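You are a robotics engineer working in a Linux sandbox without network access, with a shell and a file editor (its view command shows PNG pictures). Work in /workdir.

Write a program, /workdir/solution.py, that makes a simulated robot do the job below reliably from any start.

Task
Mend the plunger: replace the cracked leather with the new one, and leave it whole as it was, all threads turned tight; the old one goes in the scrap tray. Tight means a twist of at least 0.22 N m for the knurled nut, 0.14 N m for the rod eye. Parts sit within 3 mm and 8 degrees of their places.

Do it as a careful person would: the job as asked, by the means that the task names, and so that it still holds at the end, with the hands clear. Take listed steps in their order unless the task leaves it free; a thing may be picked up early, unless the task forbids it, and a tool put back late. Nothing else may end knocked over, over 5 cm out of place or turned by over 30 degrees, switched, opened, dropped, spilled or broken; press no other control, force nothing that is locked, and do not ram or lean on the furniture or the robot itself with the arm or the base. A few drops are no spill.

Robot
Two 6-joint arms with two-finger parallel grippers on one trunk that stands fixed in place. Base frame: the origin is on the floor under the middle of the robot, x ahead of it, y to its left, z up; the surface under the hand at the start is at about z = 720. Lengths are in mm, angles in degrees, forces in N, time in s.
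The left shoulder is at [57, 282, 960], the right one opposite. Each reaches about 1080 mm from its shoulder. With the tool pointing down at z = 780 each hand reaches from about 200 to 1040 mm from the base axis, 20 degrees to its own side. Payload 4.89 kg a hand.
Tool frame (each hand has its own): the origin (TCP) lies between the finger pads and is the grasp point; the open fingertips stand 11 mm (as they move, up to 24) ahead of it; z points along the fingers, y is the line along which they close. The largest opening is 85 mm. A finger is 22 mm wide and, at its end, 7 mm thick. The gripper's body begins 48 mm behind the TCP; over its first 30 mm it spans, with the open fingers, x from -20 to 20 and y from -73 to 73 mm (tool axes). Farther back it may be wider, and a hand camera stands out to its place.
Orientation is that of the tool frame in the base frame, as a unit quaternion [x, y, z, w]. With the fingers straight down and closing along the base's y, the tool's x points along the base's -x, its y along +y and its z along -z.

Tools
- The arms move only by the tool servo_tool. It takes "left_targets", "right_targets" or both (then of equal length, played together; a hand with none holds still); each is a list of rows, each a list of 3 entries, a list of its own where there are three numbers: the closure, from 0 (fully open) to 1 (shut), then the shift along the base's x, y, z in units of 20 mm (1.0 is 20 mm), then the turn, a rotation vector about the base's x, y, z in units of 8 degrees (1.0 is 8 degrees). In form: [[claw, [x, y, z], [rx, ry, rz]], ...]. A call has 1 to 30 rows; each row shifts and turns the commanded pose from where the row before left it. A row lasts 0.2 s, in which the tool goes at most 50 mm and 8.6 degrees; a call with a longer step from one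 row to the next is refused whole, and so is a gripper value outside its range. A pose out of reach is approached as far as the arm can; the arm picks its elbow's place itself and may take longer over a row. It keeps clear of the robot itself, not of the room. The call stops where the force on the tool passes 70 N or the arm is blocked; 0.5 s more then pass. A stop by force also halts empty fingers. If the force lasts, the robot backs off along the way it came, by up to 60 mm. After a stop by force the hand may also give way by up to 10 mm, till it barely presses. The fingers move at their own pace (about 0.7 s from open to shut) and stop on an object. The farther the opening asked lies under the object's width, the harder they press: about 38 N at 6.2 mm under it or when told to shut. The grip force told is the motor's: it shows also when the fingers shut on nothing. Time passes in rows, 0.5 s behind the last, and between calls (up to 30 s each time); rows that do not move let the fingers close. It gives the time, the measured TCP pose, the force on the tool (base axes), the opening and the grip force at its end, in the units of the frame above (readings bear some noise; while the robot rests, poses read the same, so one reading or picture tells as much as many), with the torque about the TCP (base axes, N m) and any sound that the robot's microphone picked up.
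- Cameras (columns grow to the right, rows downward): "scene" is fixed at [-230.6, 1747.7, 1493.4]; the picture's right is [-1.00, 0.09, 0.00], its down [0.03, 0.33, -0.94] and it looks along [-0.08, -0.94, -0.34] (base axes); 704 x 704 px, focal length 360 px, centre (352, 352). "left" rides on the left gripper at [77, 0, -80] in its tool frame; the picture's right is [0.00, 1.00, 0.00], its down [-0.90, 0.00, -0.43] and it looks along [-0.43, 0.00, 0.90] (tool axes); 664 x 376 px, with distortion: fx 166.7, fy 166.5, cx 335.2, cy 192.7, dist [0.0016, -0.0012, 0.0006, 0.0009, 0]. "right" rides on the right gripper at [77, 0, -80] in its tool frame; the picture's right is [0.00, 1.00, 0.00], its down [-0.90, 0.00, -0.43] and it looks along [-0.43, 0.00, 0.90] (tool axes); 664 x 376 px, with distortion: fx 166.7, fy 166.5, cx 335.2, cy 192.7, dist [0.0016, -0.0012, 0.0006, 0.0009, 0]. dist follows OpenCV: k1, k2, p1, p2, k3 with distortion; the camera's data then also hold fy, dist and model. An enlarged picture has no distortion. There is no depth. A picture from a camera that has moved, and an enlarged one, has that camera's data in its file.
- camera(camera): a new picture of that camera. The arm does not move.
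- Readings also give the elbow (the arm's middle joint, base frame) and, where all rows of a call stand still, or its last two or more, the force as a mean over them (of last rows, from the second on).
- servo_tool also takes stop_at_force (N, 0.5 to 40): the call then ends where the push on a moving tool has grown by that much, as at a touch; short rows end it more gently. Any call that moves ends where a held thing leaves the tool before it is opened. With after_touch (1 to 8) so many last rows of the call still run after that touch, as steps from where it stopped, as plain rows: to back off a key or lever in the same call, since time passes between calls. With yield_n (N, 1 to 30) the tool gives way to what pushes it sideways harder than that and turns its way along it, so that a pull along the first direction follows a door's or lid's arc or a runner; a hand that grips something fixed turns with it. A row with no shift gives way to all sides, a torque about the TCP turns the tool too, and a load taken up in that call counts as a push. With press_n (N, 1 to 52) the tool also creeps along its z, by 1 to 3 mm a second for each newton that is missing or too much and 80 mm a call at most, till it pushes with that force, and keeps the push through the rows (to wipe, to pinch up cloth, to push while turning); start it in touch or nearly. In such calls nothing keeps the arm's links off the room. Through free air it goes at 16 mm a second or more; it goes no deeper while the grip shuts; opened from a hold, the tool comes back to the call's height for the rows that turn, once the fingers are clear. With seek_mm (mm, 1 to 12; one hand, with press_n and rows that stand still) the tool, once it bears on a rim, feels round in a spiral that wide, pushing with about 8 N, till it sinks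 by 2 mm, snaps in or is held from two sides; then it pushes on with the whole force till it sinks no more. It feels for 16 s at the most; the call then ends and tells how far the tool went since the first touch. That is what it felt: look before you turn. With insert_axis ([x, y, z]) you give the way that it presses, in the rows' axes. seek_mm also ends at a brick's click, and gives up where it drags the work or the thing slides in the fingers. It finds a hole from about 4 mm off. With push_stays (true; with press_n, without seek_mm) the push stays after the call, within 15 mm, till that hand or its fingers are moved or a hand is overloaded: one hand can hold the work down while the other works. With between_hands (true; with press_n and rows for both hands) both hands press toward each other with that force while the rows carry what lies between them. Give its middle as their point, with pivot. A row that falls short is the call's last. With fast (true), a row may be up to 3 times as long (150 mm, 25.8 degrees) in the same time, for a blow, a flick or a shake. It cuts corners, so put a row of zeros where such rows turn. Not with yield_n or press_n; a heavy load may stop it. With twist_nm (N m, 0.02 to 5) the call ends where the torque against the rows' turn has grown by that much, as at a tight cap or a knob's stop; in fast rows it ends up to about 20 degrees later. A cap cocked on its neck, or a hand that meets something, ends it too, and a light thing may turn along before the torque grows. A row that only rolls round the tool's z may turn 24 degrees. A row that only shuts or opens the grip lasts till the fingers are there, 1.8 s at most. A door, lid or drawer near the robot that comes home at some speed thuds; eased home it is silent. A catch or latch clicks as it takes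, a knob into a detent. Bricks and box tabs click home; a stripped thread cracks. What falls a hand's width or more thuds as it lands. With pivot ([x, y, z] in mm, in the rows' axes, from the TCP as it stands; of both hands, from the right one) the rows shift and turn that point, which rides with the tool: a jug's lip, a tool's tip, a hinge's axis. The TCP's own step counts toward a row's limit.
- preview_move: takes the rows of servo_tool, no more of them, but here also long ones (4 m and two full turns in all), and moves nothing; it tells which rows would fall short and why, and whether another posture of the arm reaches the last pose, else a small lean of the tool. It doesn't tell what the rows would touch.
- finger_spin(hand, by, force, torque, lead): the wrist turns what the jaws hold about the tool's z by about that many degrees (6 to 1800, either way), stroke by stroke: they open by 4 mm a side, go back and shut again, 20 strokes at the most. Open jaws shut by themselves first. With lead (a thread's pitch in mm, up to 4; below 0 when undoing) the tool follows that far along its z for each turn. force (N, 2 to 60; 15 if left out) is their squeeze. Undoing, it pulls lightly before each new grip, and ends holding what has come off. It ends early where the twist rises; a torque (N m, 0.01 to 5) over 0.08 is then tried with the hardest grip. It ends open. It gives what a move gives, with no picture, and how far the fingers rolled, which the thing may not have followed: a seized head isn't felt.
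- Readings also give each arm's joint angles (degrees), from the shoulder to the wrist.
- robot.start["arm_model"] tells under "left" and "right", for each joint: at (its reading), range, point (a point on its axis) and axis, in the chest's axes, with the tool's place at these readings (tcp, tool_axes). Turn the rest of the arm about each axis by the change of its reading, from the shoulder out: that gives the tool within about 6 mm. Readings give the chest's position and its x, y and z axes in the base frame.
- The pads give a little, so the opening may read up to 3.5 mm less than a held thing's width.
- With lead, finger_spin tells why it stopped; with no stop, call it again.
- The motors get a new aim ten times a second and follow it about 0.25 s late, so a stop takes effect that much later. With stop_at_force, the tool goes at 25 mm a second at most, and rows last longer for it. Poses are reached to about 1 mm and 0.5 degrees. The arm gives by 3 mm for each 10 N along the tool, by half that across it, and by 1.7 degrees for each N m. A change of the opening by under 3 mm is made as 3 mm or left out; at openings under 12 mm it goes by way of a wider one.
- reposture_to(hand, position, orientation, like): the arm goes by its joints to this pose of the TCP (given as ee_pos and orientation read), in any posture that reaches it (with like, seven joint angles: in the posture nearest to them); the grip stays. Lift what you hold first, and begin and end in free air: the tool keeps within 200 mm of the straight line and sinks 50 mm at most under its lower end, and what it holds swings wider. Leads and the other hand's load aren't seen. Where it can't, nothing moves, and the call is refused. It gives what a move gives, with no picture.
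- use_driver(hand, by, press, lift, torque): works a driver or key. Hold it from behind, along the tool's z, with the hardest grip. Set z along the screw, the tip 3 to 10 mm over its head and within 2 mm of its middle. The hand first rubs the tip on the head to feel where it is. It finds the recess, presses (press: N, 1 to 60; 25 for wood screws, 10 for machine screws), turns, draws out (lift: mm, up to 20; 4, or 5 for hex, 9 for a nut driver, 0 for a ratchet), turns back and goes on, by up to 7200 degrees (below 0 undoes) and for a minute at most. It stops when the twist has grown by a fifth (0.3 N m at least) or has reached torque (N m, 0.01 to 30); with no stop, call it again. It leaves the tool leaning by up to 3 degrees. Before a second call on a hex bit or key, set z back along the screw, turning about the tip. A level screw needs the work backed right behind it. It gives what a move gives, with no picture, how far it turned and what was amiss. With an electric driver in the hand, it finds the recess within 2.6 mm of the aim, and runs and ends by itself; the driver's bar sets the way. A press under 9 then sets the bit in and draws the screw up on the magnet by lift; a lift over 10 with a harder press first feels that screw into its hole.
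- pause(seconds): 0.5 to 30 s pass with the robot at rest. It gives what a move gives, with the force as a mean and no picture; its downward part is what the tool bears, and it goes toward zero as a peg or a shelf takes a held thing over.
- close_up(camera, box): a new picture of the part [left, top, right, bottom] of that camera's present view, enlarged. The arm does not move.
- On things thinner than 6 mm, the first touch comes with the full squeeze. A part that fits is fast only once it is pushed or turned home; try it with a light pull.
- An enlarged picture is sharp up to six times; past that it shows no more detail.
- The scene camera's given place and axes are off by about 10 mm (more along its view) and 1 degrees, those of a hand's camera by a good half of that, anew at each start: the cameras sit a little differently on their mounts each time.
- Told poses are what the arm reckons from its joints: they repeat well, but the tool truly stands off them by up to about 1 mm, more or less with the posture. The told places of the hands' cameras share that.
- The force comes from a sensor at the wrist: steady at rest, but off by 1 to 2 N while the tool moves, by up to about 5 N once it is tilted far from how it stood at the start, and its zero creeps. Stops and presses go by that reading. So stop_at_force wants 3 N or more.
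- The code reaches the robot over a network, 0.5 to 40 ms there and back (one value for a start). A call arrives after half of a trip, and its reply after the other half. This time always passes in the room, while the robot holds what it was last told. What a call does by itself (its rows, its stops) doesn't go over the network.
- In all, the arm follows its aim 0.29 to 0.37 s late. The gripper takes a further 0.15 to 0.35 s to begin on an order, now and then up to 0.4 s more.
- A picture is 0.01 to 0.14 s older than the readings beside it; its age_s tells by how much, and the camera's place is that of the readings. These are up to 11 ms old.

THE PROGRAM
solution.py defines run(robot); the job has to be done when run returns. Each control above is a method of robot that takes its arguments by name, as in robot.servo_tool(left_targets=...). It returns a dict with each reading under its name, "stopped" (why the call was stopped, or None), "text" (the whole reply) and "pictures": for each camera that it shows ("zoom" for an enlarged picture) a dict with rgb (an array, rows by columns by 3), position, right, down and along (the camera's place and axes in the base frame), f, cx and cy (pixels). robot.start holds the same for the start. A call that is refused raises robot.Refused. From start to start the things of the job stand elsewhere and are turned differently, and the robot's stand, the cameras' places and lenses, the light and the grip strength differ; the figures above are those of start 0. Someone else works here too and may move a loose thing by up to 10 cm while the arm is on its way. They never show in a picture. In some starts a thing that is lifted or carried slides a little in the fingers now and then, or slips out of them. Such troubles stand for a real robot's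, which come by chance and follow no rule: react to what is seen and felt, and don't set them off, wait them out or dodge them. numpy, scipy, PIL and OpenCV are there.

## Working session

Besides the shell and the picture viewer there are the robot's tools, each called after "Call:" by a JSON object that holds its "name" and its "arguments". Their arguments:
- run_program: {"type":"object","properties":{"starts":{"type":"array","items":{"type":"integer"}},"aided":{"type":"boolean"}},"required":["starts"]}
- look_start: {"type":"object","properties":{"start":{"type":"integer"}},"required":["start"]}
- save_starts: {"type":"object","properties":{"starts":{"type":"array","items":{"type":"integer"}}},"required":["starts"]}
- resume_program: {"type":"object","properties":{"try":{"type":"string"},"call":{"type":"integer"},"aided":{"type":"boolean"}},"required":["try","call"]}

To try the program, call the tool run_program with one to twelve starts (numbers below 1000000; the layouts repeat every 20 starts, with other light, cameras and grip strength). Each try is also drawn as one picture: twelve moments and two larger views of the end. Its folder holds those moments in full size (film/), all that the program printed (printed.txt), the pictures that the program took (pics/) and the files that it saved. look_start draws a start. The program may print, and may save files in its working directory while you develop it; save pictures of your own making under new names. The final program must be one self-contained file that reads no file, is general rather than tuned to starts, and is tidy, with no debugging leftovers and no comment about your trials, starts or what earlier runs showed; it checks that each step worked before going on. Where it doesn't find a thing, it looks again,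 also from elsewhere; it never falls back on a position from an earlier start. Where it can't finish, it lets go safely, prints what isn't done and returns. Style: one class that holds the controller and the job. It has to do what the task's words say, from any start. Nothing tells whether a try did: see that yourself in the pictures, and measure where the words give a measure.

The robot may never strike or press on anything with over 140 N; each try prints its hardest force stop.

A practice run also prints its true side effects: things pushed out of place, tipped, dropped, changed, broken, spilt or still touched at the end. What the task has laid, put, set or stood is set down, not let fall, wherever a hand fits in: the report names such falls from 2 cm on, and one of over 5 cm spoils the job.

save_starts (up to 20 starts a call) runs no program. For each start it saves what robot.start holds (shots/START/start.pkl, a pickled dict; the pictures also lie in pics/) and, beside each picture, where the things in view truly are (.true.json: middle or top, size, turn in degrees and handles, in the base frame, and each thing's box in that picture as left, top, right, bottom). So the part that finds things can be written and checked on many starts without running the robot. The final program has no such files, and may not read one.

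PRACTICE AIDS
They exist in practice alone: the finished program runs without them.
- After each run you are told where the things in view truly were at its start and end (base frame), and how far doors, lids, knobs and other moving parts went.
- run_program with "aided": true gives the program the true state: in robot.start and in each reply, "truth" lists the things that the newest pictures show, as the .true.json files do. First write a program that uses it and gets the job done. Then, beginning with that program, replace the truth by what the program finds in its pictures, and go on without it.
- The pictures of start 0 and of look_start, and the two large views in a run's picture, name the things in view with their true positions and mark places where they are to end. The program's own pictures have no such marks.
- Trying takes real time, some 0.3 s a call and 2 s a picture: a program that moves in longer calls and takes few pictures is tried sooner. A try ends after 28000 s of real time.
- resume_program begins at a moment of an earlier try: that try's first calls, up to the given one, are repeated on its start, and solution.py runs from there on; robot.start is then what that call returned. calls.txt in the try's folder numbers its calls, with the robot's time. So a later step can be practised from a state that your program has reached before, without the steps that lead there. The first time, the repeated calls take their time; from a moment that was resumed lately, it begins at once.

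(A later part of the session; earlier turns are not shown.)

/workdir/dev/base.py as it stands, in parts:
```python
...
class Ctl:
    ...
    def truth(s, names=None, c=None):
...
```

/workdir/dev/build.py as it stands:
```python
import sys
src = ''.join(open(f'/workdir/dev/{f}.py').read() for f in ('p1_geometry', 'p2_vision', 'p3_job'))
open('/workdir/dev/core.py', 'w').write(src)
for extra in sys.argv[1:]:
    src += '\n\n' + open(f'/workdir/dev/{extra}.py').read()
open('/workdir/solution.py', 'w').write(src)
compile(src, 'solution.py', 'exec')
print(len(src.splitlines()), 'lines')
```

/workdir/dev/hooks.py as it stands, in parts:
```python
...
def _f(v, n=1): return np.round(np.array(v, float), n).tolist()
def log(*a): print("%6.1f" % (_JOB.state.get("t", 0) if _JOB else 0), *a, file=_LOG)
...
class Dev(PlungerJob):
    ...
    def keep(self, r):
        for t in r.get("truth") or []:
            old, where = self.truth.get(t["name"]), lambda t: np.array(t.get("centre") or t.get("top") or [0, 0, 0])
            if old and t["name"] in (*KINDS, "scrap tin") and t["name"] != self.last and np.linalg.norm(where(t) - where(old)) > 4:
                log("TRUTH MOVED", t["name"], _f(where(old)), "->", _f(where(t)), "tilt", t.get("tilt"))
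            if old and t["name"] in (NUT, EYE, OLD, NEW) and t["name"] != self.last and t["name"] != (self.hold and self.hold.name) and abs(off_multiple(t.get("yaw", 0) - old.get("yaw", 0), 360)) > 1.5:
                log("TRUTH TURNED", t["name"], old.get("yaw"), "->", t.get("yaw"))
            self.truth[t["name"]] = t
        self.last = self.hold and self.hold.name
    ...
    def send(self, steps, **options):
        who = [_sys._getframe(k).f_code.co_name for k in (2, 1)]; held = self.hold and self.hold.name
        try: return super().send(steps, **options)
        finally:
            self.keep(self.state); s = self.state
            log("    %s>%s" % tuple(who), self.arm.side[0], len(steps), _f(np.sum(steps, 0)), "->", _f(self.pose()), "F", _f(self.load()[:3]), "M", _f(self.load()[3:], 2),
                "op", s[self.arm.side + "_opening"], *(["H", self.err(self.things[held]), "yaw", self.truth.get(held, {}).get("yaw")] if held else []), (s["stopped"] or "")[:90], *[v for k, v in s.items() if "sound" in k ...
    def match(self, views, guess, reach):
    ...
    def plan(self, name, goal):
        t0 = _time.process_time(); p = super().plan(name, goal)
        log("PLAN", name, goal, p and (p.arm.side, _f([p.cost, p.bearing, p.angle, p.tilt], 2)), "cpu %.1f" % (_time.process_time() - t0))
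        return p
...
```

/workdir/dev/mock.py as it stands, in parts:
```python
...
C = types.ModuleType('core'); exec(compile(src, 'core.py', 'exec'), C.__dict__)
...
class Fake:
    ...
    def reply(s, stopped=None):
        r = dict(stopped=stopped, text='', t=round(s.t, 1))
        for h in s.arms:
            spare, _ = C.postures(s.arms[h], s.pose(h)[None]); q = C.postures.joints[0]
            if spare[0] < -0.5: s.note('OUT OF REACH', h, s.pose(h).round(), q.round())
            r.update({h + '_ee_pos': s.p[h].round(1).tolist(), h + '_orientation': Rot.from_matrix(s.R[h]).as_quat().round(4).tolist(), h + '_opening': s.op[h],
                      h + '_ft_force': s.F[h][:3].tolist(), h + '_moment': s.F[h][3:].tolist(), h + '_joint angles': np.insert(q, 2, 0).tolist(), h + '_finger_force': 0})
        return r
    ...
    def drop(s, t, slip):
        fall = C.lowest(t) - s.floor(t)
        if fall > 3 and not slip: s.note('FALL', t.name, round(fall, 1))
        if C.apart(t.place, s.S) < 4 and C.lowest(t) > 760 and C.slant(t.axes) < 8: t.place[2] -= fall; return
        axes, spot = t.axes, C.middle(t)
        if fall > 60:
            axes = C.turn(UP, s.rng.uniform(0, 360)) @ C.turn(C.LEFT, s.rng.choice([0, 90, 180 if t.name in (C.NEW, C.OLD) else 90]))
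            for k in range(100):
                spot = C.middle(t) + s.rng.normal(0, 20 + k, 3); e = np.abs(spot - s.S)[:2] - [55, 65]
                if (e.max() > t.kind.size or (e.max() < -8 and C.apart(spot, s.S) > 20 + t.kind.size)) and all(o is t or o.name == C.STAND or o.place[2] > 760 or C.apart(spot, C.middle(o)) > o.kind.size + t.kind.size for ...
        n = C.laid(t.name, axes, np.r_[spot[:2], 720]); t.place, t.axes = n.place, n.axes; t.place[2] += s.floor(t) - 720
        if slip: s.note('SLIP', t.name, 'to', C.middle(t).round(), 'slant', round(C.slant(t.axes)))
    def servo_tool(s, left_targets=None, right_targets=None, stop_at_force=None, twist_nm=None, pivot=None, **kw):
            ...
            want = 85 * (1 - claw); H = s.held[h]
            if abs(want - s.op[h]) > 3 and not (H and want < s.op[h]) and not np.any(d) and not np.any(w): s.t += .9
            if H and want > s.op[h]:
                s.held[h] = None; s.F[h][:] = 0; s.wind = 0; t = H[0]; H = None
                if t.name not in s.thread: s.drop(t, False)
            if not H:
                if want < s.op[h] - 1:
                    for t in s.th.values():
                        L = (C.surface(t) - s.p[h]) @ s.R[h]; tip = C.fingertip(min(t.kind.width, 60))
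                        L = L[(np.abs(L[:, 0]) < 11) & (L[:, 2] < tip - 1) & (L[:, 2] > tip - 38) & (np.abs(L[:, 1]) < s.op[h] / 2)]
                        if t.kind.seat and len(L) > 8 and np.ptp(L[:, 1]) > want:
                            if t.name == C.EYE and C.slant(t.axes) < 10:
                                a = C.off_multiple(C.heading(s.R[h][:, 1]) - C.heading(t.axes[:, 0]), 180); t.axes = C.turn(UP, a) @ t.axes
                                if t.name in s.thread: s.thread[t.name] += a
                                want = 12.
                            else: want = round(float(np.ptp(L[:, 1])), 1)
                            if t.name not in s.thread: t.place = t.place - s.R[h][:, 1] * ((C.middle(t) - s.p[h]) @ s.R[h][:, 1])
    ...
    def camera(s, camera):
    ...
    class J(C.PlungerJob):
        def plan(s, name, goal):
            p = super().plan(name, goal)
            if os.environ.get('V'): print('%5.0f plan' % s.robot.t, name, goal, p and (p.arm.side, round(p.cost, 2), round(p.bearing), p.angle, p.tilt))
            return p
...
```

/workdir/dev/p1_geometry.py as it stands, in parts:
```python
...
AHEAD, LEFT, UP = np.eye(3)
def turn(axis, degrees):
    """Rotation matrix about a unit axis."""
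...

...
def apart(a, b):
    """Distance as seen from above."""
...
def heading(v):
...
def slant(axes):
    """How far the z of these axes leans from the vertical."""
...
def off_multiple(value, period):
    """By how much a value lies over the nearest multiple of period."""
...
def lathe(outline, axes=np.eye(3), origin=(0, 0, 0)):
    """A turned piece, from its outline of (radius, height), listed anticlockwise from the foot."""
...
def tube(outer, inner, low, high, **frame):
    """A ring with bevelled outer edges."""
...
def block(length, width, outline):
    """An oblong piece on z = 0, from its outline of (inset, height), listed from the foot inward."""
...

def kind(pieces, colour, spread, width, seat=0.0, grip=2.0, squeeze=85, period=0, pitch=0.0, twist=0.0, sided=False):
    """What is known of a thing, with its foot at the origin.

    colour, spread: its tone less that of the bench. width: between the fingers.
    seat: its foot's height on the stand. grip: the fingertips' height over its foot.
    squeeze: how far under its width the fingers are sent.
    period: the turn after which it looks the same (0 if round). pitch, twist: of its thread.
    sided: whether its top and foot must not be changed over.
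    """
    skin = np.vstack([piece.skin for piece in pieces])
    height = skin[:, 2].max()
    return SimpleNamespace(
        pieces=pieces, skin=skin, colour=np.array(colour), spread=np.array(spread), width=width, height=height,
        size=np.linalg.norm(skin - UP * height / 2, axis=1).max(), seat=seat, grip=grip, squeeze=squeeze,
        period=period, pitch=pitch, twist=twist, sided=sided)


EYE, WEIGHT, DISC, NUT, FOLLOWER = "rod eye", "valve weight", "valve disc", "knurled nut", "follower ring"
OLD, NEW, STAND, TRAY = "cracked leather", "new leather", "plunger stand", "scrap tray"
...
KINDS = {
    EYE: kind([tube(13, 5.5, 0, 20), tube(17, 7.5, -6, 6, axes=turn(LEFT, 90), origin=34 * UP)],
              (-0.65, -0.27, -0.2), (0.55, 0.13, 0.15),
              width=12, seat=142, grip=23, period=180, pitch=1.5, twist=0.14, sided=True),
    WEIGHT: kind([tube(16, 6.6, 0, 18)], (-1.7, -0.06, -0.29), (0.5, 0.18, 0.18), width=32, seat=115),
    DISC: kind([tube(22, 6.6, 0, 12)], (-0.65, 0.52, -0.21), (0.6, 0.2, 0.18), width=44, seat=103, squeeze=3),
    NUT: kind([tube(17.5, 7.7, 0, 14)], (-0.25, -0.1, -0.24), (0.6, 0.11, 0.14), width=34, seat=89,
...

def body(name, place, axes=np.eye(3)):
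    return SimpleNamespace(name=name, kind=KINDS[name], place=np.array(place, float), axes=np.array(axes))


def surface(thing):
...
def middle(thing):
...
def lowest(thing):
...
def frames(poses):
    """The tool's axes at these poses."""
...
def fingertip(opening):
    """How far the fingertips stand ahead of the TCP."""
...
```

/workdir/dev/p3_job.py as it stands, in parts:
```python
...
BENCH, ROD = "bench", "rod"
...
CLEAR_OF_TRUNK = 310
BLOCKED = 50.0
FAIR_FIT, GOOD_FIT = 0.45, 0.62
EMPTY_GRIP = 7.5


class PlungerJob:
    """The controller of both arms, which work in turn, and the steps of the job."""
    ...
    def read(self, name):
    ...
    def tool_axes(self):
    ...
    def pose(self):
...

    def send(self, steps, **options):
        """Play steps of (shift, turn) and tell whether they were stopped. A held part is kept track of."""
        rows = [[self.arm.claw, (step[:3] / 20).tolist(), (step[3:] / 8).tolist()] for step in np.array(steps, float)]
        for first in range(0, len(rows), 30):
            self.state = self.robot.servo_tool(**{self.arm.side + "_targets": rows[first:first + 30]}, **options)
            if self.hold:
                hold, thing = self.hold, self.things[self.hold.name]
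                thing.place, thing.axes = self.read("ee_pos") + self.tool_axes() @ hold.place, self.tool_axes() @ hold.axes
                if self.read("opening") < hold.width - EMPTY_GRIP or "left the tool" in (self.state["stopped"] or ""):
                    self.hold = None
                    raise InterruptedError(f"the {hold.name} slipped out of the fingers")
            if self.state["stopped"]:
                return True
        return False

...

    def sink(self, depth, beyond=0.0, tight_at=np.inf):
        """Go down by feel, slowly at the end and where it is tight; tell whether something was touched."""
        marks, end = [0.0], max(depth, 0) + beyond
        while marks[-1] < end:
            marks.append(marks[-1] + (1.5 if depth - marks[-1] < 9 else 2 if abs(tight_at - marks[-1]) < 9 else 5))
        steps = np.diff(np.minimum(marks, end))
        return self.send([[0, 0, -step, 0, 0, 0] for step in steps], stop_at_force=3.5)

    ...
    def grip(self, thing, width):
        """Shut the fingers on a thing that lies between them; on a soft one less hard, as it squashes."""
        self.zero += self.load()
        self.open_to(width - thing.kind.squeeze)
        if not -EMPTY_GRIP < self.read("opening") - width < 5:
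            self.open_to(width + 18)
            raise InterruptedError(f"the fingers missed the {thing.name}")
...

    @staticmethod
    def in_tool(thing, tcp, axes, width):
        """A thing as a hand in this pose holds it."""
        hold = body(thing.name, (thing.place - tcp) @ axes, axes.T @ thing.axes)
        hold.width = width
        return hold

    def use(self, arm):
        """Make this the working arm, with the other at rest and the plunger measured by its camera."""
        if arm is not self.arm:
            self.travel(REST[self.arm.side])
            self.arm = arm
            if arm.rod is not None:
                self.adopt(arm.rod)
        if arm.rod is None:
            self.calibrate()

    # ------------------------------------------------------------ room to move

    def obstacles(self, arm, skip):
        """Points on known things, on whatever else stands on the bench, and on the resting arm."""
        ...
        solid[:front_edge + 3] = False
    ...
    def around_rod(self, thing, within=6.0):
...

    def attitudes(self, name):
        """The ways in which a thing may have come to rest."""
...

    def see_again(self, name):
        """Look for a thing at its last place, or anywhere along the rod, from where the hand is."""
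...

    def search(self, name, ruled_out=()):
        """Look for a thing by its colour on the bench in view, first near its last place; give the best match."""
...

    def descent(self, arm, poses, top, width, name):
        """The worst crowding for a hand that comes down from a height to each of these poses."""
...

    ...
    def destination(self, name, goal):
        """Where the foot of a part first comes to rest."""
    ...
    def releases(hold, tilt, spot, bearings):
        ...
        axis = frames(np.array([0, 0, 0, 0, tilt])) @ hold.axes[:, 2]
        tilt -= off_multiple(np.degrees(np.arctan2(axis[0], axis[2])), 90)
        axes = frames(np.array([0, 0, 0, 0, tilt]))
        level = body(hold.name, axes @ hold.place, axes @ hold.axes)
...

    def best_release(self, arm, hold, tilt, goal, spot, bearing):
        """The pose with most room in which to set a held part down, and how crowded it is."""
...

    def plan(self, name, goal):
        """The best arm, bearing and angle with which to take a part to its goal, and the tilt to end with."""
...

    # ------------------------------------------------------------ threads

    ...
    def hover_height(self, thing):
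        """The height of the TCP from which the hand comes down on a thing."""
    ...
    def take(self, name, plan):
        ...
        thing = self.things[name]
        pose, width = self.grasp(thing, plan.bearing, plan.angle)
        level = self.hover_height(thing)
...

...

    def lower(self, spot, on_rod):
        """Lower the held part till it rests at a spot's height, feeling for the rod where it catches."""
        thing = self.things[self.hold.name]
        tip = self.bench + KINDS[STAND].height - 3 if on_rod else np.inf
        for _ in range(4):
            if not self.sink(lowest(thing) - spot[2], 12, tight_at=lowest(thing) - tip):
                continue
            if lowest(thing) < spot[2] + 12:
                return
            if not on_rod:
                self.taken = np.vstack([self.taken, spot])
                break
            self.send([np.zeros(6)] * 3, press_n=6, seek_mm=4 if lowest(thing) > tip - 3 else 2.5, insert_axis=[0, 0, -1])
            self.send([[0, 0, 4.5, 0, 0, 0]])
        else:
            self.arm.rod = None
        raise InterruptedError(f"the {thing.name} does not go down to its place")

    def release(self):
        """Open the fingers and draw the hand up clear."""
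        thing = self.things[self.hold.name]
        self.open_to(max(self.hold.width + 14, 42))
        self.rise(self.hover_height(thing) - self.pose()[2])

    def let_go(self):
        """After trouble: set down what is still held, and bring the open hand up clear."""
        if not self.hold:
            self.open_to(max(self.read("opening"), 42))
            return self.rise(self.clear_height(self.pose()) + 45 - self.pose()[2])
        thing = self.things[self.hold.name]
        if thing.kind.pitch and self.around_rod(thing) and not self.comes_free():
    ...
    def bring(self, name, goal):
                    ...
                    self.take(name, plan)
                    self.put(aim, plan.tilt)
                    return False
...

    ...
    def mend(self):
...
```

```bash
cd /workdir; python3 - <<'E'
import glob,re
for f in sorted(glob.glob('runs/01[345]*/log.txt')):
    name=None; out=[]
    for l in open(f):
        if 'PLAN' in l: name=' '.join(l.split()[2:4]); out.append('|') if name=='valve disc' else None
        m=re.search(r'^ *([\d.]+) +(\w+>\w+) . (\d+) (\[.*?\]) -> (\[.*?\]) F (\[.*?\]) M (\[.*?\]) op ([\d.]+) H',l) or re.search(r'^ *([\d.]+) +(grip>\w+) . (\d+) (\[.*?\]) -> (\[.*?\]) F (\[.*?\]) M (\[.*?\]) op ([\d.]+)',l)
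        if m and name=='valve disc': out.append(('b%.0f:'%eval(m[5])[3] if 'grip' in m[2] else '')+m[8])
    print(f[5:-8],*out)
print([ (f[5:-8],l[:60]) for f in sorted(glob.glob('runs/0*/log.txt')) for l in open(f) if 'thing left' in l])
E
```

```text
013_start0 | b-0:43.7 | b-0:39.7
013_start18 | b0:44.0 | b-0:40.5
013_start3 | b0:43.9
013_start7 | b0:43.9 | b-0:39.4
014_start11 | b-0:44.0 44.0 44.0 44.0 44.0 44.0 44.0
014_start12 | b-0:44.1 43.5 43.5 43.5 43.5 43.5 43.5 | b0:40.0 40.0 40.0 40.0 40.0 40.0 40.0 43.5
014_start13 | b-1:43.9 43.9 43.9 43.9 43.9 43.9 43.9 | b0:40.8 40.8 40.8 40.8 40.8 40.8 43.9
014_start14 | b-0:43.9 43.9 43.7 43.7 43.7 43.7 43.7 | b0:40.5 40.5 40.5 40.5 40.5 40.5 40.0 43.7 43.7 43.7
014_start5 | b0:44.1 44.1 44.1 44.1 44.1 44.1 44.1 | b-0:39.7 39.7 39.7 39.7 39.7 39.7 44.1
014_start6 | b-0:43.9 43.9 43.9 43.9 43.9 43.9 43.9 | b-0:40.5 40.1 40.1 40.1 40.1 40.1 40.1 43.9 43.9 43.9
014_start8 | b-0:44.0 44.0 44.0 44.0 44.0 44.0 44.0 | b-0:39.6 39.6 39.6 39.6 39.6 39.6 44.0
014_start9 | b-0:44.0 44.0 44.0 44.0 44.0 44.0 44.0 | b0:39.7 39.7 39.7 39.7 39.7 39.7 44.0
015_start6 | b-0:43.9 43.9 43.9 43.9 43.9 43.9 43.9 b0:34.3 34.3 34.3 34.3 34.3 34.3 34.3 34.3 34.3 34.3 34.3 34.3 34.3 34.3 34.3 34.3 34.3 34.3 34.3 34.3 34.3 34.3 34.3 34.3 34.3 34.3 34.3 34.3 34.3 34.3 34.3 34.3 34.3 34.3 34.3 34.0 34.0 33.7 33.3 33.3 33.3 33.3 33.3 33.7 33.7 33.7 34.0 34.0 34.0 34.0 34.3 34.3 34.3 34.3 34.3 34.3 34.3 34.0 34.0 34.0 | b-60:40.5 40.5 40.5 40.5 40.5 40.5 40.1 43.9 43.9 43.9 | b75:42.5 42.5 42.5 42.5 42.5 42.5 42.5 | b75:42.2 42.2 42.2 42.2 42.2 42.5 | b76:42.5 42.5 42.5 42.5 42.5 42.5 42.5 b-0:33.3 33.3 33.3 33.7 34.0 34.0 34.0 34.3 34.3 34.3 34.3 34.3 34.0 34.0 34.0 33.7 33.3 33.3 33.7 33.7 34.0
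[('013_start0', ' 158.6     lift>rise r 10 [0.0, 0.0, 49.0, 0.0, 0.0, 0.0] ->'), ('014_start11', ' 304.7     lift>rise r 12 [0.0, 0.0, 58.5, 0.0, 0.0, 0.0] ->'), ('014_start12', ' 410.2     travel>glide r 10 [-40.8, 241.6, 67.5, -0.2, -0.3'), ('014_start13', ' 293.4     lift>rise r 12 [0.0, 0.0, 59.0, 0.0, 0.0, 0.0] ->'), ('015_start6', ' 433.4     grip>open_to r 1 [0.0, 0.0, 0.0, 0.0, 0.0, 0.0] -')]
```

```bash
cd /workdir; grep -h -A2 "thing left" runs/013_start0/log.txt runs/014_start11/log.txt runs/014_start12/log.txt runs/014_start13/log.txt | cut -c1-330
```

```text
 158.6     lift>rise r 10 [0.0, 0.0, 49.0, 0.0, 0.0, 0.0] -> [648.5, -19.8, 885.1, -0.3, 0.0] F [-0.1, 0.4, -1.1] M [-0.09, 0.02, 0.0] op 9.6 stopped in row 7 (right hand): the held thing left the tool; the commanded pose is now the measured one
 158.6 TROUBLE the valve weight slipped out of the fingers
 160.0     let_go>open_to r 1 [0.0, 0.0, 0.0, 0.0, 0.0, 0.0] -> [648.5, -19.8, 885.1, -0.3, 0.0] F [-0.1, 0.4, -1.2] M [-0.06, 0.0, 0.0] op 42.5 
--
 304.7     lift>rise r 12 [0.0, 0.0, 58.5, 0.0, 0.0, 0.0] -> [650.2, -70.7, 909.3, 187.1, 0.2] F [-0.5, -0.2, -1.3] M [0.03, -0.06, -0.01] op 0.0 H err [-0.0, -0.8, 63.9] slant 0.2/0 yaw 88.0 stopped in row 12 (right hand): the held thing left the tool; the commanded pose is now th
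 304.7 TROUBLE the knurled nut slipped out of the fingers [('knurled nut', [650.0, -70.0, 828.0], 0)]
 306.2     let_go>open_to r 1 [0.0, 0.0, 0.0, 0.0, 0.0, 0.0] -> [650.1, -70.7, 909.4, 187.1, 0.2] F [-0.2, -0.2, -1.2] M [0.03, -0.01, -0.01] op 41.6 
--
 410.2     travel>glide r 10 [-40.8, 241.6, 67.5, -0.2, -0.3, 0.3] -> [662.8, -172.6, 894.6, 0.0, -35.4] F [0.0, -0.5, -0.3] M [0.05, -0.05, 0.01] op 49.3 H err [-8.4, 48.3, 150.7] slant 0.2/0 yaw -121.0 stopped in row 6 (right hand): the held thing left the tool; the commanded pose is now the
 410.2 TROUBLE the new leather slipped out of the fingers [('new leather', [676.0, -221.0, 730.0], 0)]
 411.0     let_go>open_to r 1 [0.0, 0.0, 0.0, 0.0, 0.0, 0.0] -> [662.8, -172.5, 894.6, 0.0, -35.5] F [0.1, -0.6, -0.8] M [0.06, -0.08, 0.03] op 49.3 
--
 293.4     lift>rise r 12 [0.0, 0.0, 59.0, 0.0, 0.0, 0.0] -> [651.4, -19.5, 865.7, 191.4, 0.2] F [0.7, 0.8, -0.7] M [-0.04, -0.02, -0.02] op 9.9 H err [1.6, 0.5, 20.8] slant 0.5/0 yaw 77.0 stopped in row 5 (right hand): the held thing left the tool; the commanded pose is now the
 293.4 TROUBLE the knurled nut slipped out of the fingers [('knurled nut', [650.0, -20.0, 828.0], 0)]
 294.9     let_go>open_to r 1 [0.0, 0.0, 0.0, 0.0, 0.0, 0.0] -> [651.4, -19.5, 865.7, 191.4, 0.2] F [0.4, 0.1, -0.8] M [0.01, 0.04, 0.0] op 41.6 
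```

```bash
cd /workdir; python3 - <<'E'
p='dev/p3_job.py'; s=open(p).read()
def rep(a,b,n=1):
    global s
    assert s.count(a)==n,(a,s.count(a)); s=s.replace(a,b)
i=s.index("    def lower(self, spot, on_rod):"); j=s.index("    def release(self):")
s=s[:i]+'''    def lower(self, spot, on_rod):
        """Lower the held part till it rests at a spot's height."""
        thing = self.things[self.hold.name]
        tip = self.bench + KINDS[STAND].height - 3 if on_rod else np.inf
        for _ in range(6):
            if not self.sink(lowest(thing) - spot[2], 12, tight_at=lowest(thing) - tip):
                continue
            if lowest(thing) < spot[2] + 12:
                return
            if not on_rod:
                self.taken = np.vstack([self.taken, spot])
                break
            if not self.ease_past(3 if lowest(thing) > tip - 3 else 1):
                self.arm.rod = None
                break
        raise InterruptedError(f"the {thing.name} does not go down to its place")

    def ease_past(self, rings):
        """Where the held part catches on the rod, push a little harder, then all round; tell whether it got by."""
        caught = self.pose()
        shifts = [1.5 * ring * turn(UP, bearing)[:, 0] for ring in range(1, rings + 1)
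                  for bearing in np.arange(0, 360, 60 / ring)]
        for shift in [np.zeros(3), *shifts]:
            self.send([np.r_[caught[:3] + shift + 2.5 * UP - self.pose()[:3], 0, 0, 0]])
            self.sink(0, 11, force=8)
            if self.pose()[2] < caught[2] - 4:
                return True
        return False

'''+s[j:]
rep("def sink(self, depth, beyond=0.0, tight_at=np.inf):","def sink(self, depth, beyond=0.0, tight_at=np.inf, force=3.5):")
rep("for step in steps], stop_at_force=3.5)","for step in steps], stop_at_force=force)")
rep('''                if self.read("opening") < hold.width - EMPTY_GRIP or "left the tool" in (self.state["stopped"] or ""):
''','''                if not self.gripping(hold.width):
''')
rep('''        if not -EMPTY_GRIP < self.read("opening") - width < 5:
''','''        if not self.gripping(width):
''')
rep('''    def send(self, steps, **options):''','''    def gripping(self, width):
        """Whether the fingers press on something of about this width."""
        return self.read("finger_force") > 2 and -7.5 < self.read("opening") - width < 5

    def send(self, steps, **options):''')
rep("EMPTY_GRIP = 7.5\n","")
rep("self.ease_past(3 if","self.ease_past(2 if")
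open(p,'w').write(s)
p='dev/p1_geometry.py'; s=open(p).read()
rep("squeeze=3)","squeeze=3.5)")
open(p,'w').write(s)
p='dev/hooks.py'; s=open(p).read()
rep('''"op", s[self.arm.side + "_opening"],''','''"op", s[self.arm.side + "_opening"], s[self.arm.side + "_finger_force"],''')
rep('''if old and t["name"] in (NUT, EYE, OLD, NEW) and''','''if old and t["name"] in (NUT, STAND) and''')
open(p,'w').write(s)
p='dev/mock.py'; s=open(p).read()
rep("h + '_finger_force': 0}","h + '_finger_force': 20 * bool(s.held[h])}")
open(p,'w').write(s)
E
cat > dev/exp1.py <<'E'
class Faulty(Dev):
    """Lets each part go once in mid-carry."""
    chance = 1.0
    def put(self, goal, tilt):
        key = (self.hold.name, goal)
        if not hasattr(self, "done"):
            self.done = set(); self.rng = np.random.default_rng(int(abs(self.robot.start["right_ee_pos"][0]) * 10))
        self.fuse = None
        if key not in self.done and not self.dropped_last(key):
            self.done.add(key)
            if self.rng.random() < self.chance:
                self.fuse = self.rng.uniform(0.15, 0.85) * apart(self.pose(), self.destination(*key)); self.origin = self.pose()
        return super().put(goal, tilt)
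    def dropped_last(self, key): return key[1] == BENCH and (key[0], ROD) in self.done or key[1] == BENCH and key[0] == NEW
    def send(self, steps, **options):
        if self.hold and getattr(self, "fuse", None) and not options:
            path = self.pose()[:3] + np.cumsum(np.array(steps)[:, :3], 0); far = np.flatnonzero(apart(path, self.origin) > self.fuse)
            if len(far):
                k, name = far[0], self.hold.name; self.fuse = None
                rows = [[self.arm.claw if i < max(k - 2, 0) else 0.0, (s[:3] / 20).tolist(), (s[3:] / 8).tolist()] for i, s in enumerate(np.array(steps)[:k + 1])]
                self.state = self.robot.servo_tool(**{self.arm.side + "_targets": rows}); self.arm.claw = 0.0
                thing = self.things[name]; hold = self.hold
                thing.place, thing.axes = self.read("ee_pos") + self.tool_axes() @ hold.place, self.tool_axes() @ hold.axes
                self.hold = None; self.keep(self.robot.pause(seconds=1.5)); self.keep(self.robot.camera(camera="scene")); t = self.truth[name]
                msg = ("DROP", name, "from", _f(middle(thing) - self.things[STAND].place, 0), "to", _f(np.array(t["centre"]) - self.things[STAND].place, 0), "tilt", t.get("tilt"), "t", self.state["t"])
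                log(*msg); print(*msg)
                raise InterruptedError(f"the {name} was let go")
        return super().send(steps, **options)
def run(robot):
    job = Faulty(robot)
    try: job.mend()
    except Exception: _tb.print_exc(file=_sys.stdout)
    log("END")
E
python3 dev/build.py hooks exp1; timeout 500 python3 dev/mock.py 1 2>&1 | tail -5
```

```text
1432 lines
The plunger is mended, and the old leather lies in the scrap tray.
START 1 ok t 654 calls 323 pics 87 ring -2 real 55
```

Call:
{"name": "run_program", "arguments": {"starts": [15,16,17], "aided": true}}

```text
start 15: the program ran to its end; ended at 266 s after 155 calls; force stops 0; side effects: plunger weight on the floor; picture: runs/017_start15/film.png
truly, at the start (base frame, mm): new leather middle [756.0, -266.0, 740.0], turned -70.0 degrees; follower ring middle [700.0, -20.0, 794.0], turned -90.0 degrees; valve disc middle [700.0, -20.0, 829.0], turned -90.0 degrees; valve weight middle [700.0, -20.0, 844.0], turned -90.0 degrees; rod eye middle [700.0, -20.0, 887.0], turned -90.0 degrees; cracked leather middle [700.0, -20.0, 785.0], turned -90.0 degrees; scrap tin top [758.0, 285.0, 724.0], turned -119.0 degrees; leather board middle [756.0, -266.0, 725.0], turned -70.0 degrees
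truly, at the end (base frame, mm): new leather middle [756.0, -266.0, 740.0], turned -70.0 degrees; follower ring middle [700.0, -20.0, 794.0], turned -90.0 degrees; valve disc middle [700.0, -20.0, 829.0], turned -90.0 degrees; valve weight middle [143.0, -208.0, 15.0], turned -111.0 degrees; knurled nut middle [700.0, -20.0, 816.0], turned -90.0 degrees; rod eye middle [497.0, -23.0, 736.0], turned -179.0 degrees; cracked leather middle [700.0, -20.0, 785.0], turned -90.0 degrees; scrap tin top [758.0, 285.0, 724.0], turned -119.0 degrees
DROP rod eye from [-47.0, -0.0, 211.0] to [-200.0, -2.0, 16.0] tilt 83 t 141.6
Trying again: the rod eye was let go.
DROP valve weight from [-70.0, 30.0, 195.0] to [-385.0, -490.0, 15.0] tilt 76 t 186.2
Trying again: the valve weight was let go.
Giving up: no hand can get at the valve weight. Not done: valve weight to the bench; valve disc to the bench; knurled nut to the bench; follower ring to the bench; cracked leather to the scrap tray; new leather to the rod; follower ring to the rod; knurled nut to the rod; valve disc to the rod; valve weight to the rod; rod eye to the rod; cracked leather to the scrap tray

start 16: the program ran to its end; ended at 191 s after 108 calls; force stops 0; side effects: none; picture: runs/017_start16/film.png
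truly, at the start (base frame, mm): new leather middle [679.0, -265.0, 740.0], turned -118.0 degrees; follower ring middle [650.0, -70.0, 794.0], turned -90.0 degrees; valve disc middle [650.0, -70.0, 829.0], turned -90.0 degrees; valve weight middle [650.0, -70.0, 844.0], turned -90.0 degrees; knurled nut middle [650.0, -70.0, 816.0], turned -90.0 degrees; rod eye middle [650.0, -70.0, 887.0], turned -90.0 degrees; cracked leather middle [650.0, -70.0, 785.0], turned -90.0 degrees; scrap tin top [718.0, 269.0, 724.0], turned -113.0 degrees; leather board middle [679.0, -265.0, 725.0], turned -118.0 degrees; plunger stand middle [650.0, -70.0, 797.0], turned -90.0 degrees
truly, at the end (base frame, mm): new leather middle [679.0, -265.0, 740.0], turned -118.0 degrees; follower ring middle [650.0, -70.0, 794.0], turned -90.0 degrees; valve disc middle [650.0, -70.0, 829.0], turned -90.0 degrees; valve weight middle [650.0, -70.0, 844.0], turned -90.0 degrees; knurled nut middle [650.0, -70.0, 816.0], turned -90.0 degrees; rod eye middle [559.0, -36.0, 731.0], turned -10.0 degrees; cracked leather middle [650.0, -70.0, 785.0], turned -90.0 degrees; scrap tin top [718.0, 269.0, 724.0], turned -113.0 degrees
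DROP rod eye from [-70.0, 0.0, 212.0] to [-90.0, 34.0, 11.0] tilt 102 t 127.7
Trying again: the rod eye was let go.
Giving up: no hand can get at the rod eye. Not done: rod eye to the bench; valve weight to the bench; valve disc to the bench; knurled nut to the bench; follower ring to the bench; cracked leather to the scrap tray; new leather to the rod; follower ring to the rod; knurled nut to the rod; valve disc to the rod; valve weight to the rod; rod eye to the rod; cracked leather to the scrap tray

start 17: the program ran to its end; ended at 192 s after 105 calls; force stops 0; side effects: none; picture: runs/017_start17/film.png
truly, at the start (base frame, mm): new leather middle [675.0, -266.0, 740.0], turned -66.0 degrees; follower ring middle [650.0, -20.0, 794.0], turned -90.0 degrees; valve disc middle [650.0, -20.0, 829.0], turned -90.0 degrees; valve weight middle [650.0, -20.0, 844.0], turned -90.0 degrees; rod eye middle [650.0, -20.0, 887.0], turned -90.0 degrees; cracked leather middle [650.0, -20.0, 785.0], turned -90.0 degrees; scrap tin top [731.0, 309.0, 724.0], turned -102.0 degrees
truly, at the end (base frame, mm): new leather middle [675.0, -266.0, 740.0], turned -66.0 degrees; follower ring middle [650.0, -20.0, 794.0], turned -90.0 degrees; valve disc middle [650.0, -20.0, 829.0], turned -90.0 degrees; valve weight middle [650.0, -20.0, 844.0], turned -90.0 degrees; knurled nut middle [650.0, -20.0, 816.0], turned -90.0 degrees; rod eye middle [497.0, -29.0, 731.0], turned -87.0 degrees; cracked leather middle [650.0, -20.0, 785.0], turned -90.0 degrees; scrap tin top [731.0, 309.0, 724.0], turned -102.0 degrees
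DROP rod eye from [-93.0, -0.0, 211.0] to [-154.0, -9.0, 11.0] tilt 102 t 128.9
Trying again: the rod eye was let go.
Giving up: no hand can get at the rod eye. Not done: rod eye to the bench; valve weight to the bench; valve disc to the bench; knurled nut to the bench; follower ring to the bench; cracked leather to the scrap tray; new leather to the rod; follower ring to the rod; knurled nut to the rod; valve disc to the rod; valve weight to the rod; rod eye to the rod; cracked leather to the scrap tray
```

```bash
cd /workdir; for s in 15 16 17; do echo == $s; sed -n '/DROP/,$p' runs/017_start$s/log.txt | grep -v '^ *[0-9.]*     ' | cut -c1-200 | head -22; done
```

```text
== 15
 141.6 DROP rod eye from [-47.0, -0.0, 211.0] to [-200.0, -2.0, 16.0] tilt 83 t 141.6
 141.6 TROUBLE the rod eye was let go [('rod eye', [500.0, -22.0, 736.0], 83)]
 151.5   guess plunger stand #28 n 1 score [0.69] colour 0.95 err [-0.8, 0.9, 0.0] slant 0.0/0 OK cpu 0.1
 151.5   guess rod eye #29 n 12 score [0.31, 0.31, 0.3] colour 0.02 err [199.9, 1.8, 151.9] slant 0.1/83 REJECTED cpu 0.7
 151.5   guess rod eye #30 n 24 score [0.33, 0.32, 0.31] colour 0.80 err [151.1, 34.5, 21.0] slant 90.0/83 REJECTED cpu 2.2
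 151.5   guess rod eye #31 n 24 score [0.39, 0.39, 0.38] colour 0.77 err [144.5, -43.1, 33.5] slant 0.0/83 REJECTED cpu 2.5
 151.5   guess rod eye #32 n 24 score [0.54, 0.53, 0.48] colour 0.79 err [6.7, -2.9, 9.5] slant 0.0/83 OK cpu 1.8
 151.5   guess rod eye #33 n 24 score [0.41, 0.34, 0.34] colour 0.76 err [198.9, 24.0, 33.5] slant 0.0/83 REJECTED cpu 2.1
 164.2   guess rod eye #34 n 25 score [0.59, 0.53, 0.51] colour 0.31 err [-6.3, -10.3, 9.5] slant 0.0/83 OK cpu 2.8
 170.1   guess plunger stand #35 n 1 score [0.68] colour 0.96 err [-0.6, 0.4, 0.0] slant 0.0/0 OK cpu 0.1
 170.1   guess valve weight #36 n 4 score [0.87, 0.87, 0.44] colour 0.92 err [-0.2, -0.0, 0.1] slant 0.0/0 OK cpu 0.2
 170.1 PLAN valve weight bench ('right', [0.6, -1.01, 0.0, 0.0]) cpu 2.2
 174.0   guess plunger stand #37 n 1 score [0.74] colour 0.97 err [-0.9, 0.9, 0.0] slant 0.0/0 OK cpu 0.2
 183.1 TRUTH MOVED valve weight [700.0, -19.0, 844.0] -> [700.0, -19.0, 892.0] tilt 0
 186.2 DROP valve weight from [-70.0, 30.0, 195.0] to [-385.0, -490.0, 15.0] tilt 76 t 186.2
 186.2 TROUBLE the valve weight was let go [('valve weight', [315.0, -510.0, 735.0], 76)]
 189.0 TRUTH MOVED valve weight [315.0, -510.0, 735.0] -> [44.0, -266.0, 32.0] tilt 89
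 190.1 TRUTH MOVED valve weight [44.0, -266.0, 32.0] -> [127.0, -248.0, 16.0] tilt 90
 190.1 TRUTH MOVED valve weight [127.0, -248.0, 16.0] -> [129.0, -242.0, 16.0] tilt 90
 190.1   guess valve weight #38 n 9 score [0.0, 0.0, 0.0] colour 0.00 err [607.0, 198.0, 737.0] slant 0.0/90 REJECTED cpu 0.1
 190.1 TRUTH MOVED valve weight [129.0, -242.0, 16.0] -> [132.0, -235.0, 16.0] tilt 90
 190.1   guess valve weight #39 n 9 score [0.0, 0.0, 0.0] colour 0.00 err [612.0, 227.0, 737.0] slant 0.0/90 REJECTED cpu 0.1
== 16
 127.7 DROP rod eye from [-70.0, 0.0, 212.0] to [-90.0, 34.0, 11.0] tilt 102 t 127.7
 127.7 TROUBLE the rod eye was let go [('rod eye', [559.0, -36.0, 731.0], 102)]
 136.1   guess plunger stand #23 n 1 score [0.67] colour 0.95 err [-1.8, -0.1, 0.0] slant 0.0/0 OK cpu 0.1
 136.1   guess rod eye #24 n 12 score [0.0, 0.0, 0.0] colour 0.02 err [90.1, -34.7, 151.3] slant 0.0/102 REJECTED cpu 0.6
 136.1   guess rod eye #25 n 24 score [0.61, 0.56, 0.55] colour 0.76 err [-0.8, -0.2, -0.4] slant 100.3/102 OK cpu 2.5
 136.1   guess rod eye #26 n 24 score [0.49, 0.47, 0.46] colour 0.72 err [78.8, -64.0, 26.0] slant 90.0/102 REJECTED cpu 2.5
 136.1   guess rod eye #27 n 24 score [0.38, 0.32, 0.31] colour 0.81 err [82.1, -16.5, 38.5] slant 0.0/102 REJECTED cpu 1.7
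 136.1   guess rod eye #28 n 24 score [0.45, 0.43, 0.4] colour 0.74 err [88.7, -72.8, 26.0] slant 90.0/102 REJECTED cpu 2.6
 149.6   guess rod eye #29 n 25 score [0.72, 0.56, 0.43] colour 0.81 err [-1.0, -0.4, 0.6] slant 100.3/102 OK cpu 4.6
 149.6 PLAN rod eye bench None cpu 0.3
 157.9 PLAN rod eye bench None cpu 0.3
 159.8 PLAN rod eye bench None cpu 0.3
 164.0 PLAN rod eye bench None cpu 0.4
 171.9 PLAN rod eye bench None cpu 0.4
 176.3 PLAN rod eye bench None cpu 0.4
 178.4 PLAN rod eye bench None cpu 0.4
 181.2 PLAN rod eye bench None cpu 0.3
 183.4 PLAN rod eye bench None cpu 0.4
 186.9 PLAN rod eye bench None cpu 0.3
 190.5 END
== 17
 128.9 DROP rod eye from [-93.0, -0.0, 211.0] to [-154.0, -9.0, 11.0] tilt 102 t 128.9
 128.9 TROUBLE the rod eye was let go [('rod eye', [497.0, -29.0, 731.0], 102)]
 139.7   guess rod eye #20 n 24 score [0.63, 0.59, 0.58] colour 0.86 err [0.4, 0.2, 2.0] slant 90.0/102 OK cpu 2.0
 139.7   guess rod eye #21 n 24 score [0.47, 0.37, 0.36] colour 0.70 err [151.8, 20.4, 26.0] slant 90.0/102 REJECTED cpu 1.9
 139.7   guess rod eye #22 n 24 score [0.5, 0.5, 0.5] colour 0.73 err [131.1, -14.5, 26.0] slant 90.0/102 OK cpu 3.0
 139.7   guess rod eye #23 n 24 score [0.55, 0.5, 0.48] colour 0.39 err [171.4, -36.0, 26.0] slant 90.0/102 OK cpu 0.6
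 152.4   guess rod eye #24 n 25 score [0.64, 0.52, 0.49] colour 0.97 err [1.0, 0.1, 0.3] slant 100.0/102 OK cpu 4.1
 152.4 PLAN rod eye bench None cpu 0.3
 160.1 PLAN rod eye bench None cpu 0.2
 161.8 PLAN rod eye bench None cpu 0.2
 166.1 PLAN rod eye bench None cpu 0.3
 173.2 PLAN rod eye bench None cpu 0.3
 177.6 PLAN rod eye bench None cpu 0.3
 179.7 PLAN rod eye bench None cpu 0.3
 182.4 PLAN rod eye bench None cpu 0.3
 184.7 PLAN rod eye bench None cpu 0.3
 187.9 PLAN rod eye bench None cpu 0.3
 191.8 END
```

```bash
cd /workdir; cp dev/p3_job.py dev/p3_job.bak1; cp dev/p1_geometry.py dev/p1_geometry.bak1; python3 - <<'E'
p='dev/p3_job.py'; s=open(p).read()
def rep(a,b,n=1):
    global s
    assert s.count(a)==n,(a,s.count(a)); s=s.replace(a,b)
def between(a,b,new):
    global s
    i=s.index(a); j=s.index(b,i); s=s[:i]+new+s[j:]
between("    @staticmethod\n    def grasp(","    def descent(",'''    @staticmethod
    def grasp(thing, bearing, tilt):
        """The pose that grips a thing at this bearing and tilt, and the width between the fingers."""
        part, foot, axis = thing.kind, thing.place, thing.axes[:, 2]
        axes = frames(np.array([0, 0, 0, bearing, tilt]))
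        if axis @ axes[:, 2] > 0:
            foot, axis = foot + axis * part.height, -axis
        across, _, along = axis @ axes
        if along > -0.3 or part.period and axis @ thing.axes[:, 2] < 0:
            tips = middle(thing) + 8 * axes[:, 2]
        else:
            aside = 7 * np.clip(2 * across, -1, 1)
            tips = foot + axis * (part.grip + (11 - abs(aside)) * abs(across)) + aside * axes[:, 0]
        tips[2] = max(tips[2], lowest(thing) + 2 + 11 * abs(axes[2, 0]))
        x, y, z = ((surface(thing) - tips) @ axes).T
        between = y[(np.abs(x) < 12) & (z < 1)]
        width = np.ptp(between) if len(between) else 0
        return np.r_[tips - fingertip(width) * axes[:, 2], bearing, tilt], width

''')
between("    def plan(self, name, goal):","    # ------------------------------------------------------------ threads",'''    def grips(self, thing, goal):
        """Yield ways to move a part: bearings, the tilts to take and to leave it at, and the moves then to come."""
        part, axis, tipped = thing.kind, thing.axes[:, 2], abs(off_multiple(slant(thing.axes), 180)) > 12
        screwed = part.pitch and (goal == ROD or self.around_rod(thing))
        for tilt in TILTS[:1 if screwed else None if tipped or axis[2] < 0 else -2]:
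            if not tipped:
                bearings = heading(thing.axes[:, 0]) + 90 + np.arange(-540, 541, part.period or 15)
                if part.sided and axis[2] < 0:
                    yield bearings, tilt, tilt - 90 * np.sign(tilt), 1 + (tilt == 0)
                else:
                    yield bearings, tilt, tilt, 0
                continue
            for side in (1, -1):
                bearings = heading(side * axis) + np.array([-360, 0, 360])
                for lean in (0, 90, 180):
                    to_come = lean // 90 if part.sided else lean == 90
                    yield bearings, tilt, tilt + side * (lean - slant(thing.axes)), to_come
                if abs(axis[2]) < 0.3:
                    yield bearings + 90, tilt, tilt, 1.2

    def plan(self, name, goal):
        """The best arm and grip with which to take a part to its goal, or None."""
        thing, spot, plans = self.things[name], self.destination(name, goal), []
        unscrewing = bool(thing.kind.pitch and self.around_rod(thing))
        for arm, (bearings, tilt, end, to_come) in product(self.arms, self.grips(thing, goal)):
            bearings = bearings[np.abs(bearings) < 250]
            if not min(TILTS) <= end <= max(TILTS) or to_come and goal == ROD:
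                continue
            poses, widths = map(np.array, zip(*(self.grasp(thing, bearing, tilt) for bearing in bearings)))
            costs = self.descent(arm, poses, self.hover_height(thing) + 20, widths[0], name)
            costs += 0.0006 * np.abs(bearings - self.pose()[3] * (arm is self.arm)) + 0.001 * bearings * unscrewing
            best = costs.argmin()
            if costs[best] < BLOCKED and widths[best] > 8:
                hold = self.in_tool(thing, poses[best, :3], frames(poses[best]), widths[best])
                cost = costs[best] + self.best_release(arm, hold, end, goal, spot, bearings[best])[0]
                cost += 0.004 * max(abs(tilt), abs(end)) + 0.6 * (arm is not self.arm) + 3 * to_come * (goal == BENCH)
                plans.append(SimpleNamespace(cost=cost, arm=arm, bearing=bearings[best], tilt=tilt, end=end))
        return min((plan for plan in plans if plan.cost < BLOCKED), key=lambda plan: plan.cost, default=None)

''')
rep("self.grasp(thing, plan.bearing, plan.angle)","self.grasp(thing, plan.bearing, plan.tilt)",2)
rep("self.put(aim, plan.tilt)","self.put(aim, plan.end)")
rep("        tilt -= off_multiple(np.degrees(np.arctan2(axis[0], axis[2])), 90)\n","        if abs(axis[1]) < 0.7:\n            tilt -= off_multiple(np.degrees(np.arctan2(axis[0], axis[2])), 90)\n")
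rep("BLOCKED = 50.0\n","TILTS = (0, 17, -17, 35, -35, 48, -44, 58, 68)\nBLOCKED = 50.0\n")
between("    def attitudes(self, name):","    def see_again(",'''    @staticmethod
    def attitudes(name):
        """The ways in which a thing may have come to rest."""
        part = KINDS[name]
        ways = [turn(UP, yaw) for yaw in range(0, part.period or 1, 20)]
        return ways + [turn(UP, yaw) @ fallen for fallen, period in part.fallen for yaw in range(0, period or 1, 24)]

''')
open(p,'w').write(s)
p='dev/p1_geometry.py'; s=open(p).read()
between("def kind(","def body(",'''def kind(pieces, colour, spread, seat=0.0, grip=2.0, squeeze=85, period=0, pitch=0.0, twist=0.0, sided=False,
         fallen=()):
    """What is known of a thing, with its foot at the origin.

    colour, spread: its tone less that of the bench. seat: its foot's height on the stand.
    grip: the fingertips' height over its foot. squeeze: how far under its width the fingers are sent.
    period: the turn after which it looks the same (0 if round). pitch, twist: of its thread.
    sided: whether its top and foot must not be changed over. fallen: other ways to lie, each with its period.
    """
    skin = np.vstack([piece.skin for piece in pieces])
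    height = skin[:, 2].max()
    return SimpleNamespace(
        pieces=pieces, skin=skin, colour=np.array(colour), spread=np.array(spread), height=height,
        size=np.linalg.norm(skin - UP * height / 2, axis=1).max(), seat=seat, grip=grip, squeeze=squeeze,
        period=period, pitch=pitch, twist=twist, sided=sided, fallen=fallen)


EYE, WEIGHT, DISC, NUT, FOLLOWER = "rod eye", "valve weight", "valve disc", "knurled nut", "follower ring"
OLD, NEW, STAND, TRAY = "cracked leather", "new leather", "plunger stand", "scrap tray"
CUP = [lathe([(7.5, 0), (26, 0), (28.4, 4), (29, 20), (26, 20), (25, 6), (23.5, 4), (7.5, 4)])]
ROD_OUTLINE = [(0, 49), (21.5, 49), (21.5, 55), (6, 55), (6, 102), (5, 103), (5, 151.5), (2.8, 154), (0, 154)]
RING_FALLEN = [(turn(LEFT, 90), 180)]
CUP_FALLEN = [(turn(LEFT, 90), 360), (turn(LEFT, 180), 0)]
EYE_FALLEN = [(turn(LEFT, 102), 360), (turn(AHEAD, 83), 360)]
KINDS = {
    EYE: kind([tube(13, 5.5, 0, 20), tube(17, 7.5, -6, 6, axes=turn(LEFT, 90), origin=34 * UP)],
              (-0.65, -0.27, -0.2), (0.55, 0.13, 0.15),
              seat=142, grip=23, period=180, pitch=1.5, twist=0.14, sided=True, fallen=EYE_FALLEN),
    WEIGHT: kind([tube(16, 6.6, 0, 18)], (-1.7, -0.06, -0.29), (0.5, 0.18, 0.18), seat=115, fallen=RING_FALLEN),
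    DISC: kind([tube(22, 6.6, 0, 12)], (-0.65, 0.52, -0.21), (0.6, 0.2, 0.18),
               seat=103, squeeze=3.5, fallen=RING_FALLEN),
    NUT: kind([tube(17.5, 7.7, 0, 14)], (-0.25, -0.1, -0.24), (0.6, 0.11, 0.14),
              seat=89, pitch=2.0, twist=0.22, fallen=RING_FALLEN),
    FOLLOWER: kind([tube(23, 7.5, 0, 30)], (-0.3, 0.03, 0.35), (0.55, 0.12, 0.17),
                   seat=59, grip=17.5, fallen=RING_FALLEN),
    OLD: kind(CUP, (-1.5, -0.08, -0.25), (0.55, 0.18, 0.18), seat=55, squeeze=9, fallen=CUP_FALLEN),
    NEW: kind(CUP, (-0.45, 0.17, 0.23), (0.4, 0.09, 0.14), seat=55, squeeze=9, sided=True, fallen=CUP_FALLEN),
    STAND: kind([block(110, 130, [(0, 0), (0.01, 21), (3, 24)]), lathe([(0, 24), (17, 24), (15, 46), (0, 46)]),
                 lathe(ROD_OUTLINE)], (-0.45, -0.31, -0.24), (0.5, 0.13, 0.15), period=180),
    TRAY: kind([block(140, 120, [(0, 0), (0.01, 25), (3, 25), (3.01, 4)])], (0.25, -0.22, -0.33), (0.5, 0.12, 0.15),
               period=180),
}


''')
open(p,'w').write(s)
p='dev/hooks.py'; s=open(p).read()
rep("p.angle, p.tilt]","p.tilt, p.end]")
open(p,'w').write(s)
p='dev/mock.py'; s=open(p).read()
rep("round(p.bearing), p.angle, p.tilt)","round(p.bearing), p.tilt, round(p.end))")
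rep("C.fingertip(min(t.kind.width, 60))","C.fingertip(12 if t.name == C.EYE else min(np.ptp(t.kind.skin[:, 0]), 60))")
rep("C.turn(C.LEFT, s.rng.choice([0, 90, 180 if t.name in (C.NEW, C.OLD) else 90]))","[np.eye(3), *[f for f, _ in t.kind.fallen] * 2][s.rng.integers(1 + 2 * len(t.kind.fallen))]")
rep("        axes, spot = t.axes, C.middle(t)\n","""        axes, spot = t.axes, C.middle(t)
        if t.name == C.EYE and C.slant(axes) > 60:
            flat = abs(axes[2, 0]) > .7; axes = C.turn(UP, C.heading(axes[:, 2]) + 90 * (not flat)) @ t.kind.fallen[1 - flat][0]
""")
open(p,'w').write(s)
E
grep -n "\.width" dev/p[123]*.py | grep -v "hold.width"
cat > dev/t14.py <<'E'
import sys; sys.path.insert(0,'dev')
import numpy as np, importlib.util, types, time
import mock; C=mock.C
old=types.ModuleType('o'); exec(open('dev/p1_geometry.bak1').read()+open('dev/p2_vision.py').read()+open('dev/p3_job.bak1').read(), old.__dict__)
for n in (C.EYE,C.NEW,C.DISC,C.FOLLOWER,C.NUT):
    for a in (0,17,-35,48):
        p,w=C.PlungerJob.grasp(C.body(n,[500,0,720]),90,a); q,v=old.PlungerJob.grasp(old.body(n,[500,0,720]),90,a)
        print(n,a,(p-q).round(1)[:3],round(w,1),round(v,1))
E
python3 dev/build.py; python3 dev/t14.py
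```

```text
1332 lines
rod eye 0 [0. 0. 0.] 12.0 12.0
rod eye 17 [ 0.  -0.1  0. ] 12.0 12.0
rod eye -35 [0. 0. 0.] 12.0 12.0
rod eye 48 [0. 0. 0.] 12.0 12.0
new leather 0 [0. 0. 0.] 57.9 57.9
new leather 17 [ 0.  -0.1  0. ] 57.9 57.9
new leather -35 [ 0. -0.  0.] 57.9 57.9
new leather 48 [ 0. -0.  0.] 57.9 57.9
valve disc 0 [0. 0. 0.] 44.0 44.0
valve disc 17 [ 0.  -0.1  0. ] 44.0 44.0
valve disc -35 [ 0. -0.  0.] 44.0 44.0
valve disc 48 [ 0. -0.  0.] 44.0 44.0
follower ring 0 [0. 0. 0.] 46.0 46.0
follower ring 17 [ 0.  -0.1  0. ] 46.0 46.0
follower ring -35 [ 0. -0.  0.] 46.0 46.0
follower ring 48 [ 0. -0.  0.] 46.0 46.0
knurled nut 0 [0. 0. 0.] 35.0 35.0
knurled nut 17 [ 0.  -0.1  0. ] 35.0 35.0
knurled nut -35 [ 0. -0.  0.] 35.0 35.0
knurled nut 48 [0. 0. 0.] 35.0 35.0
```

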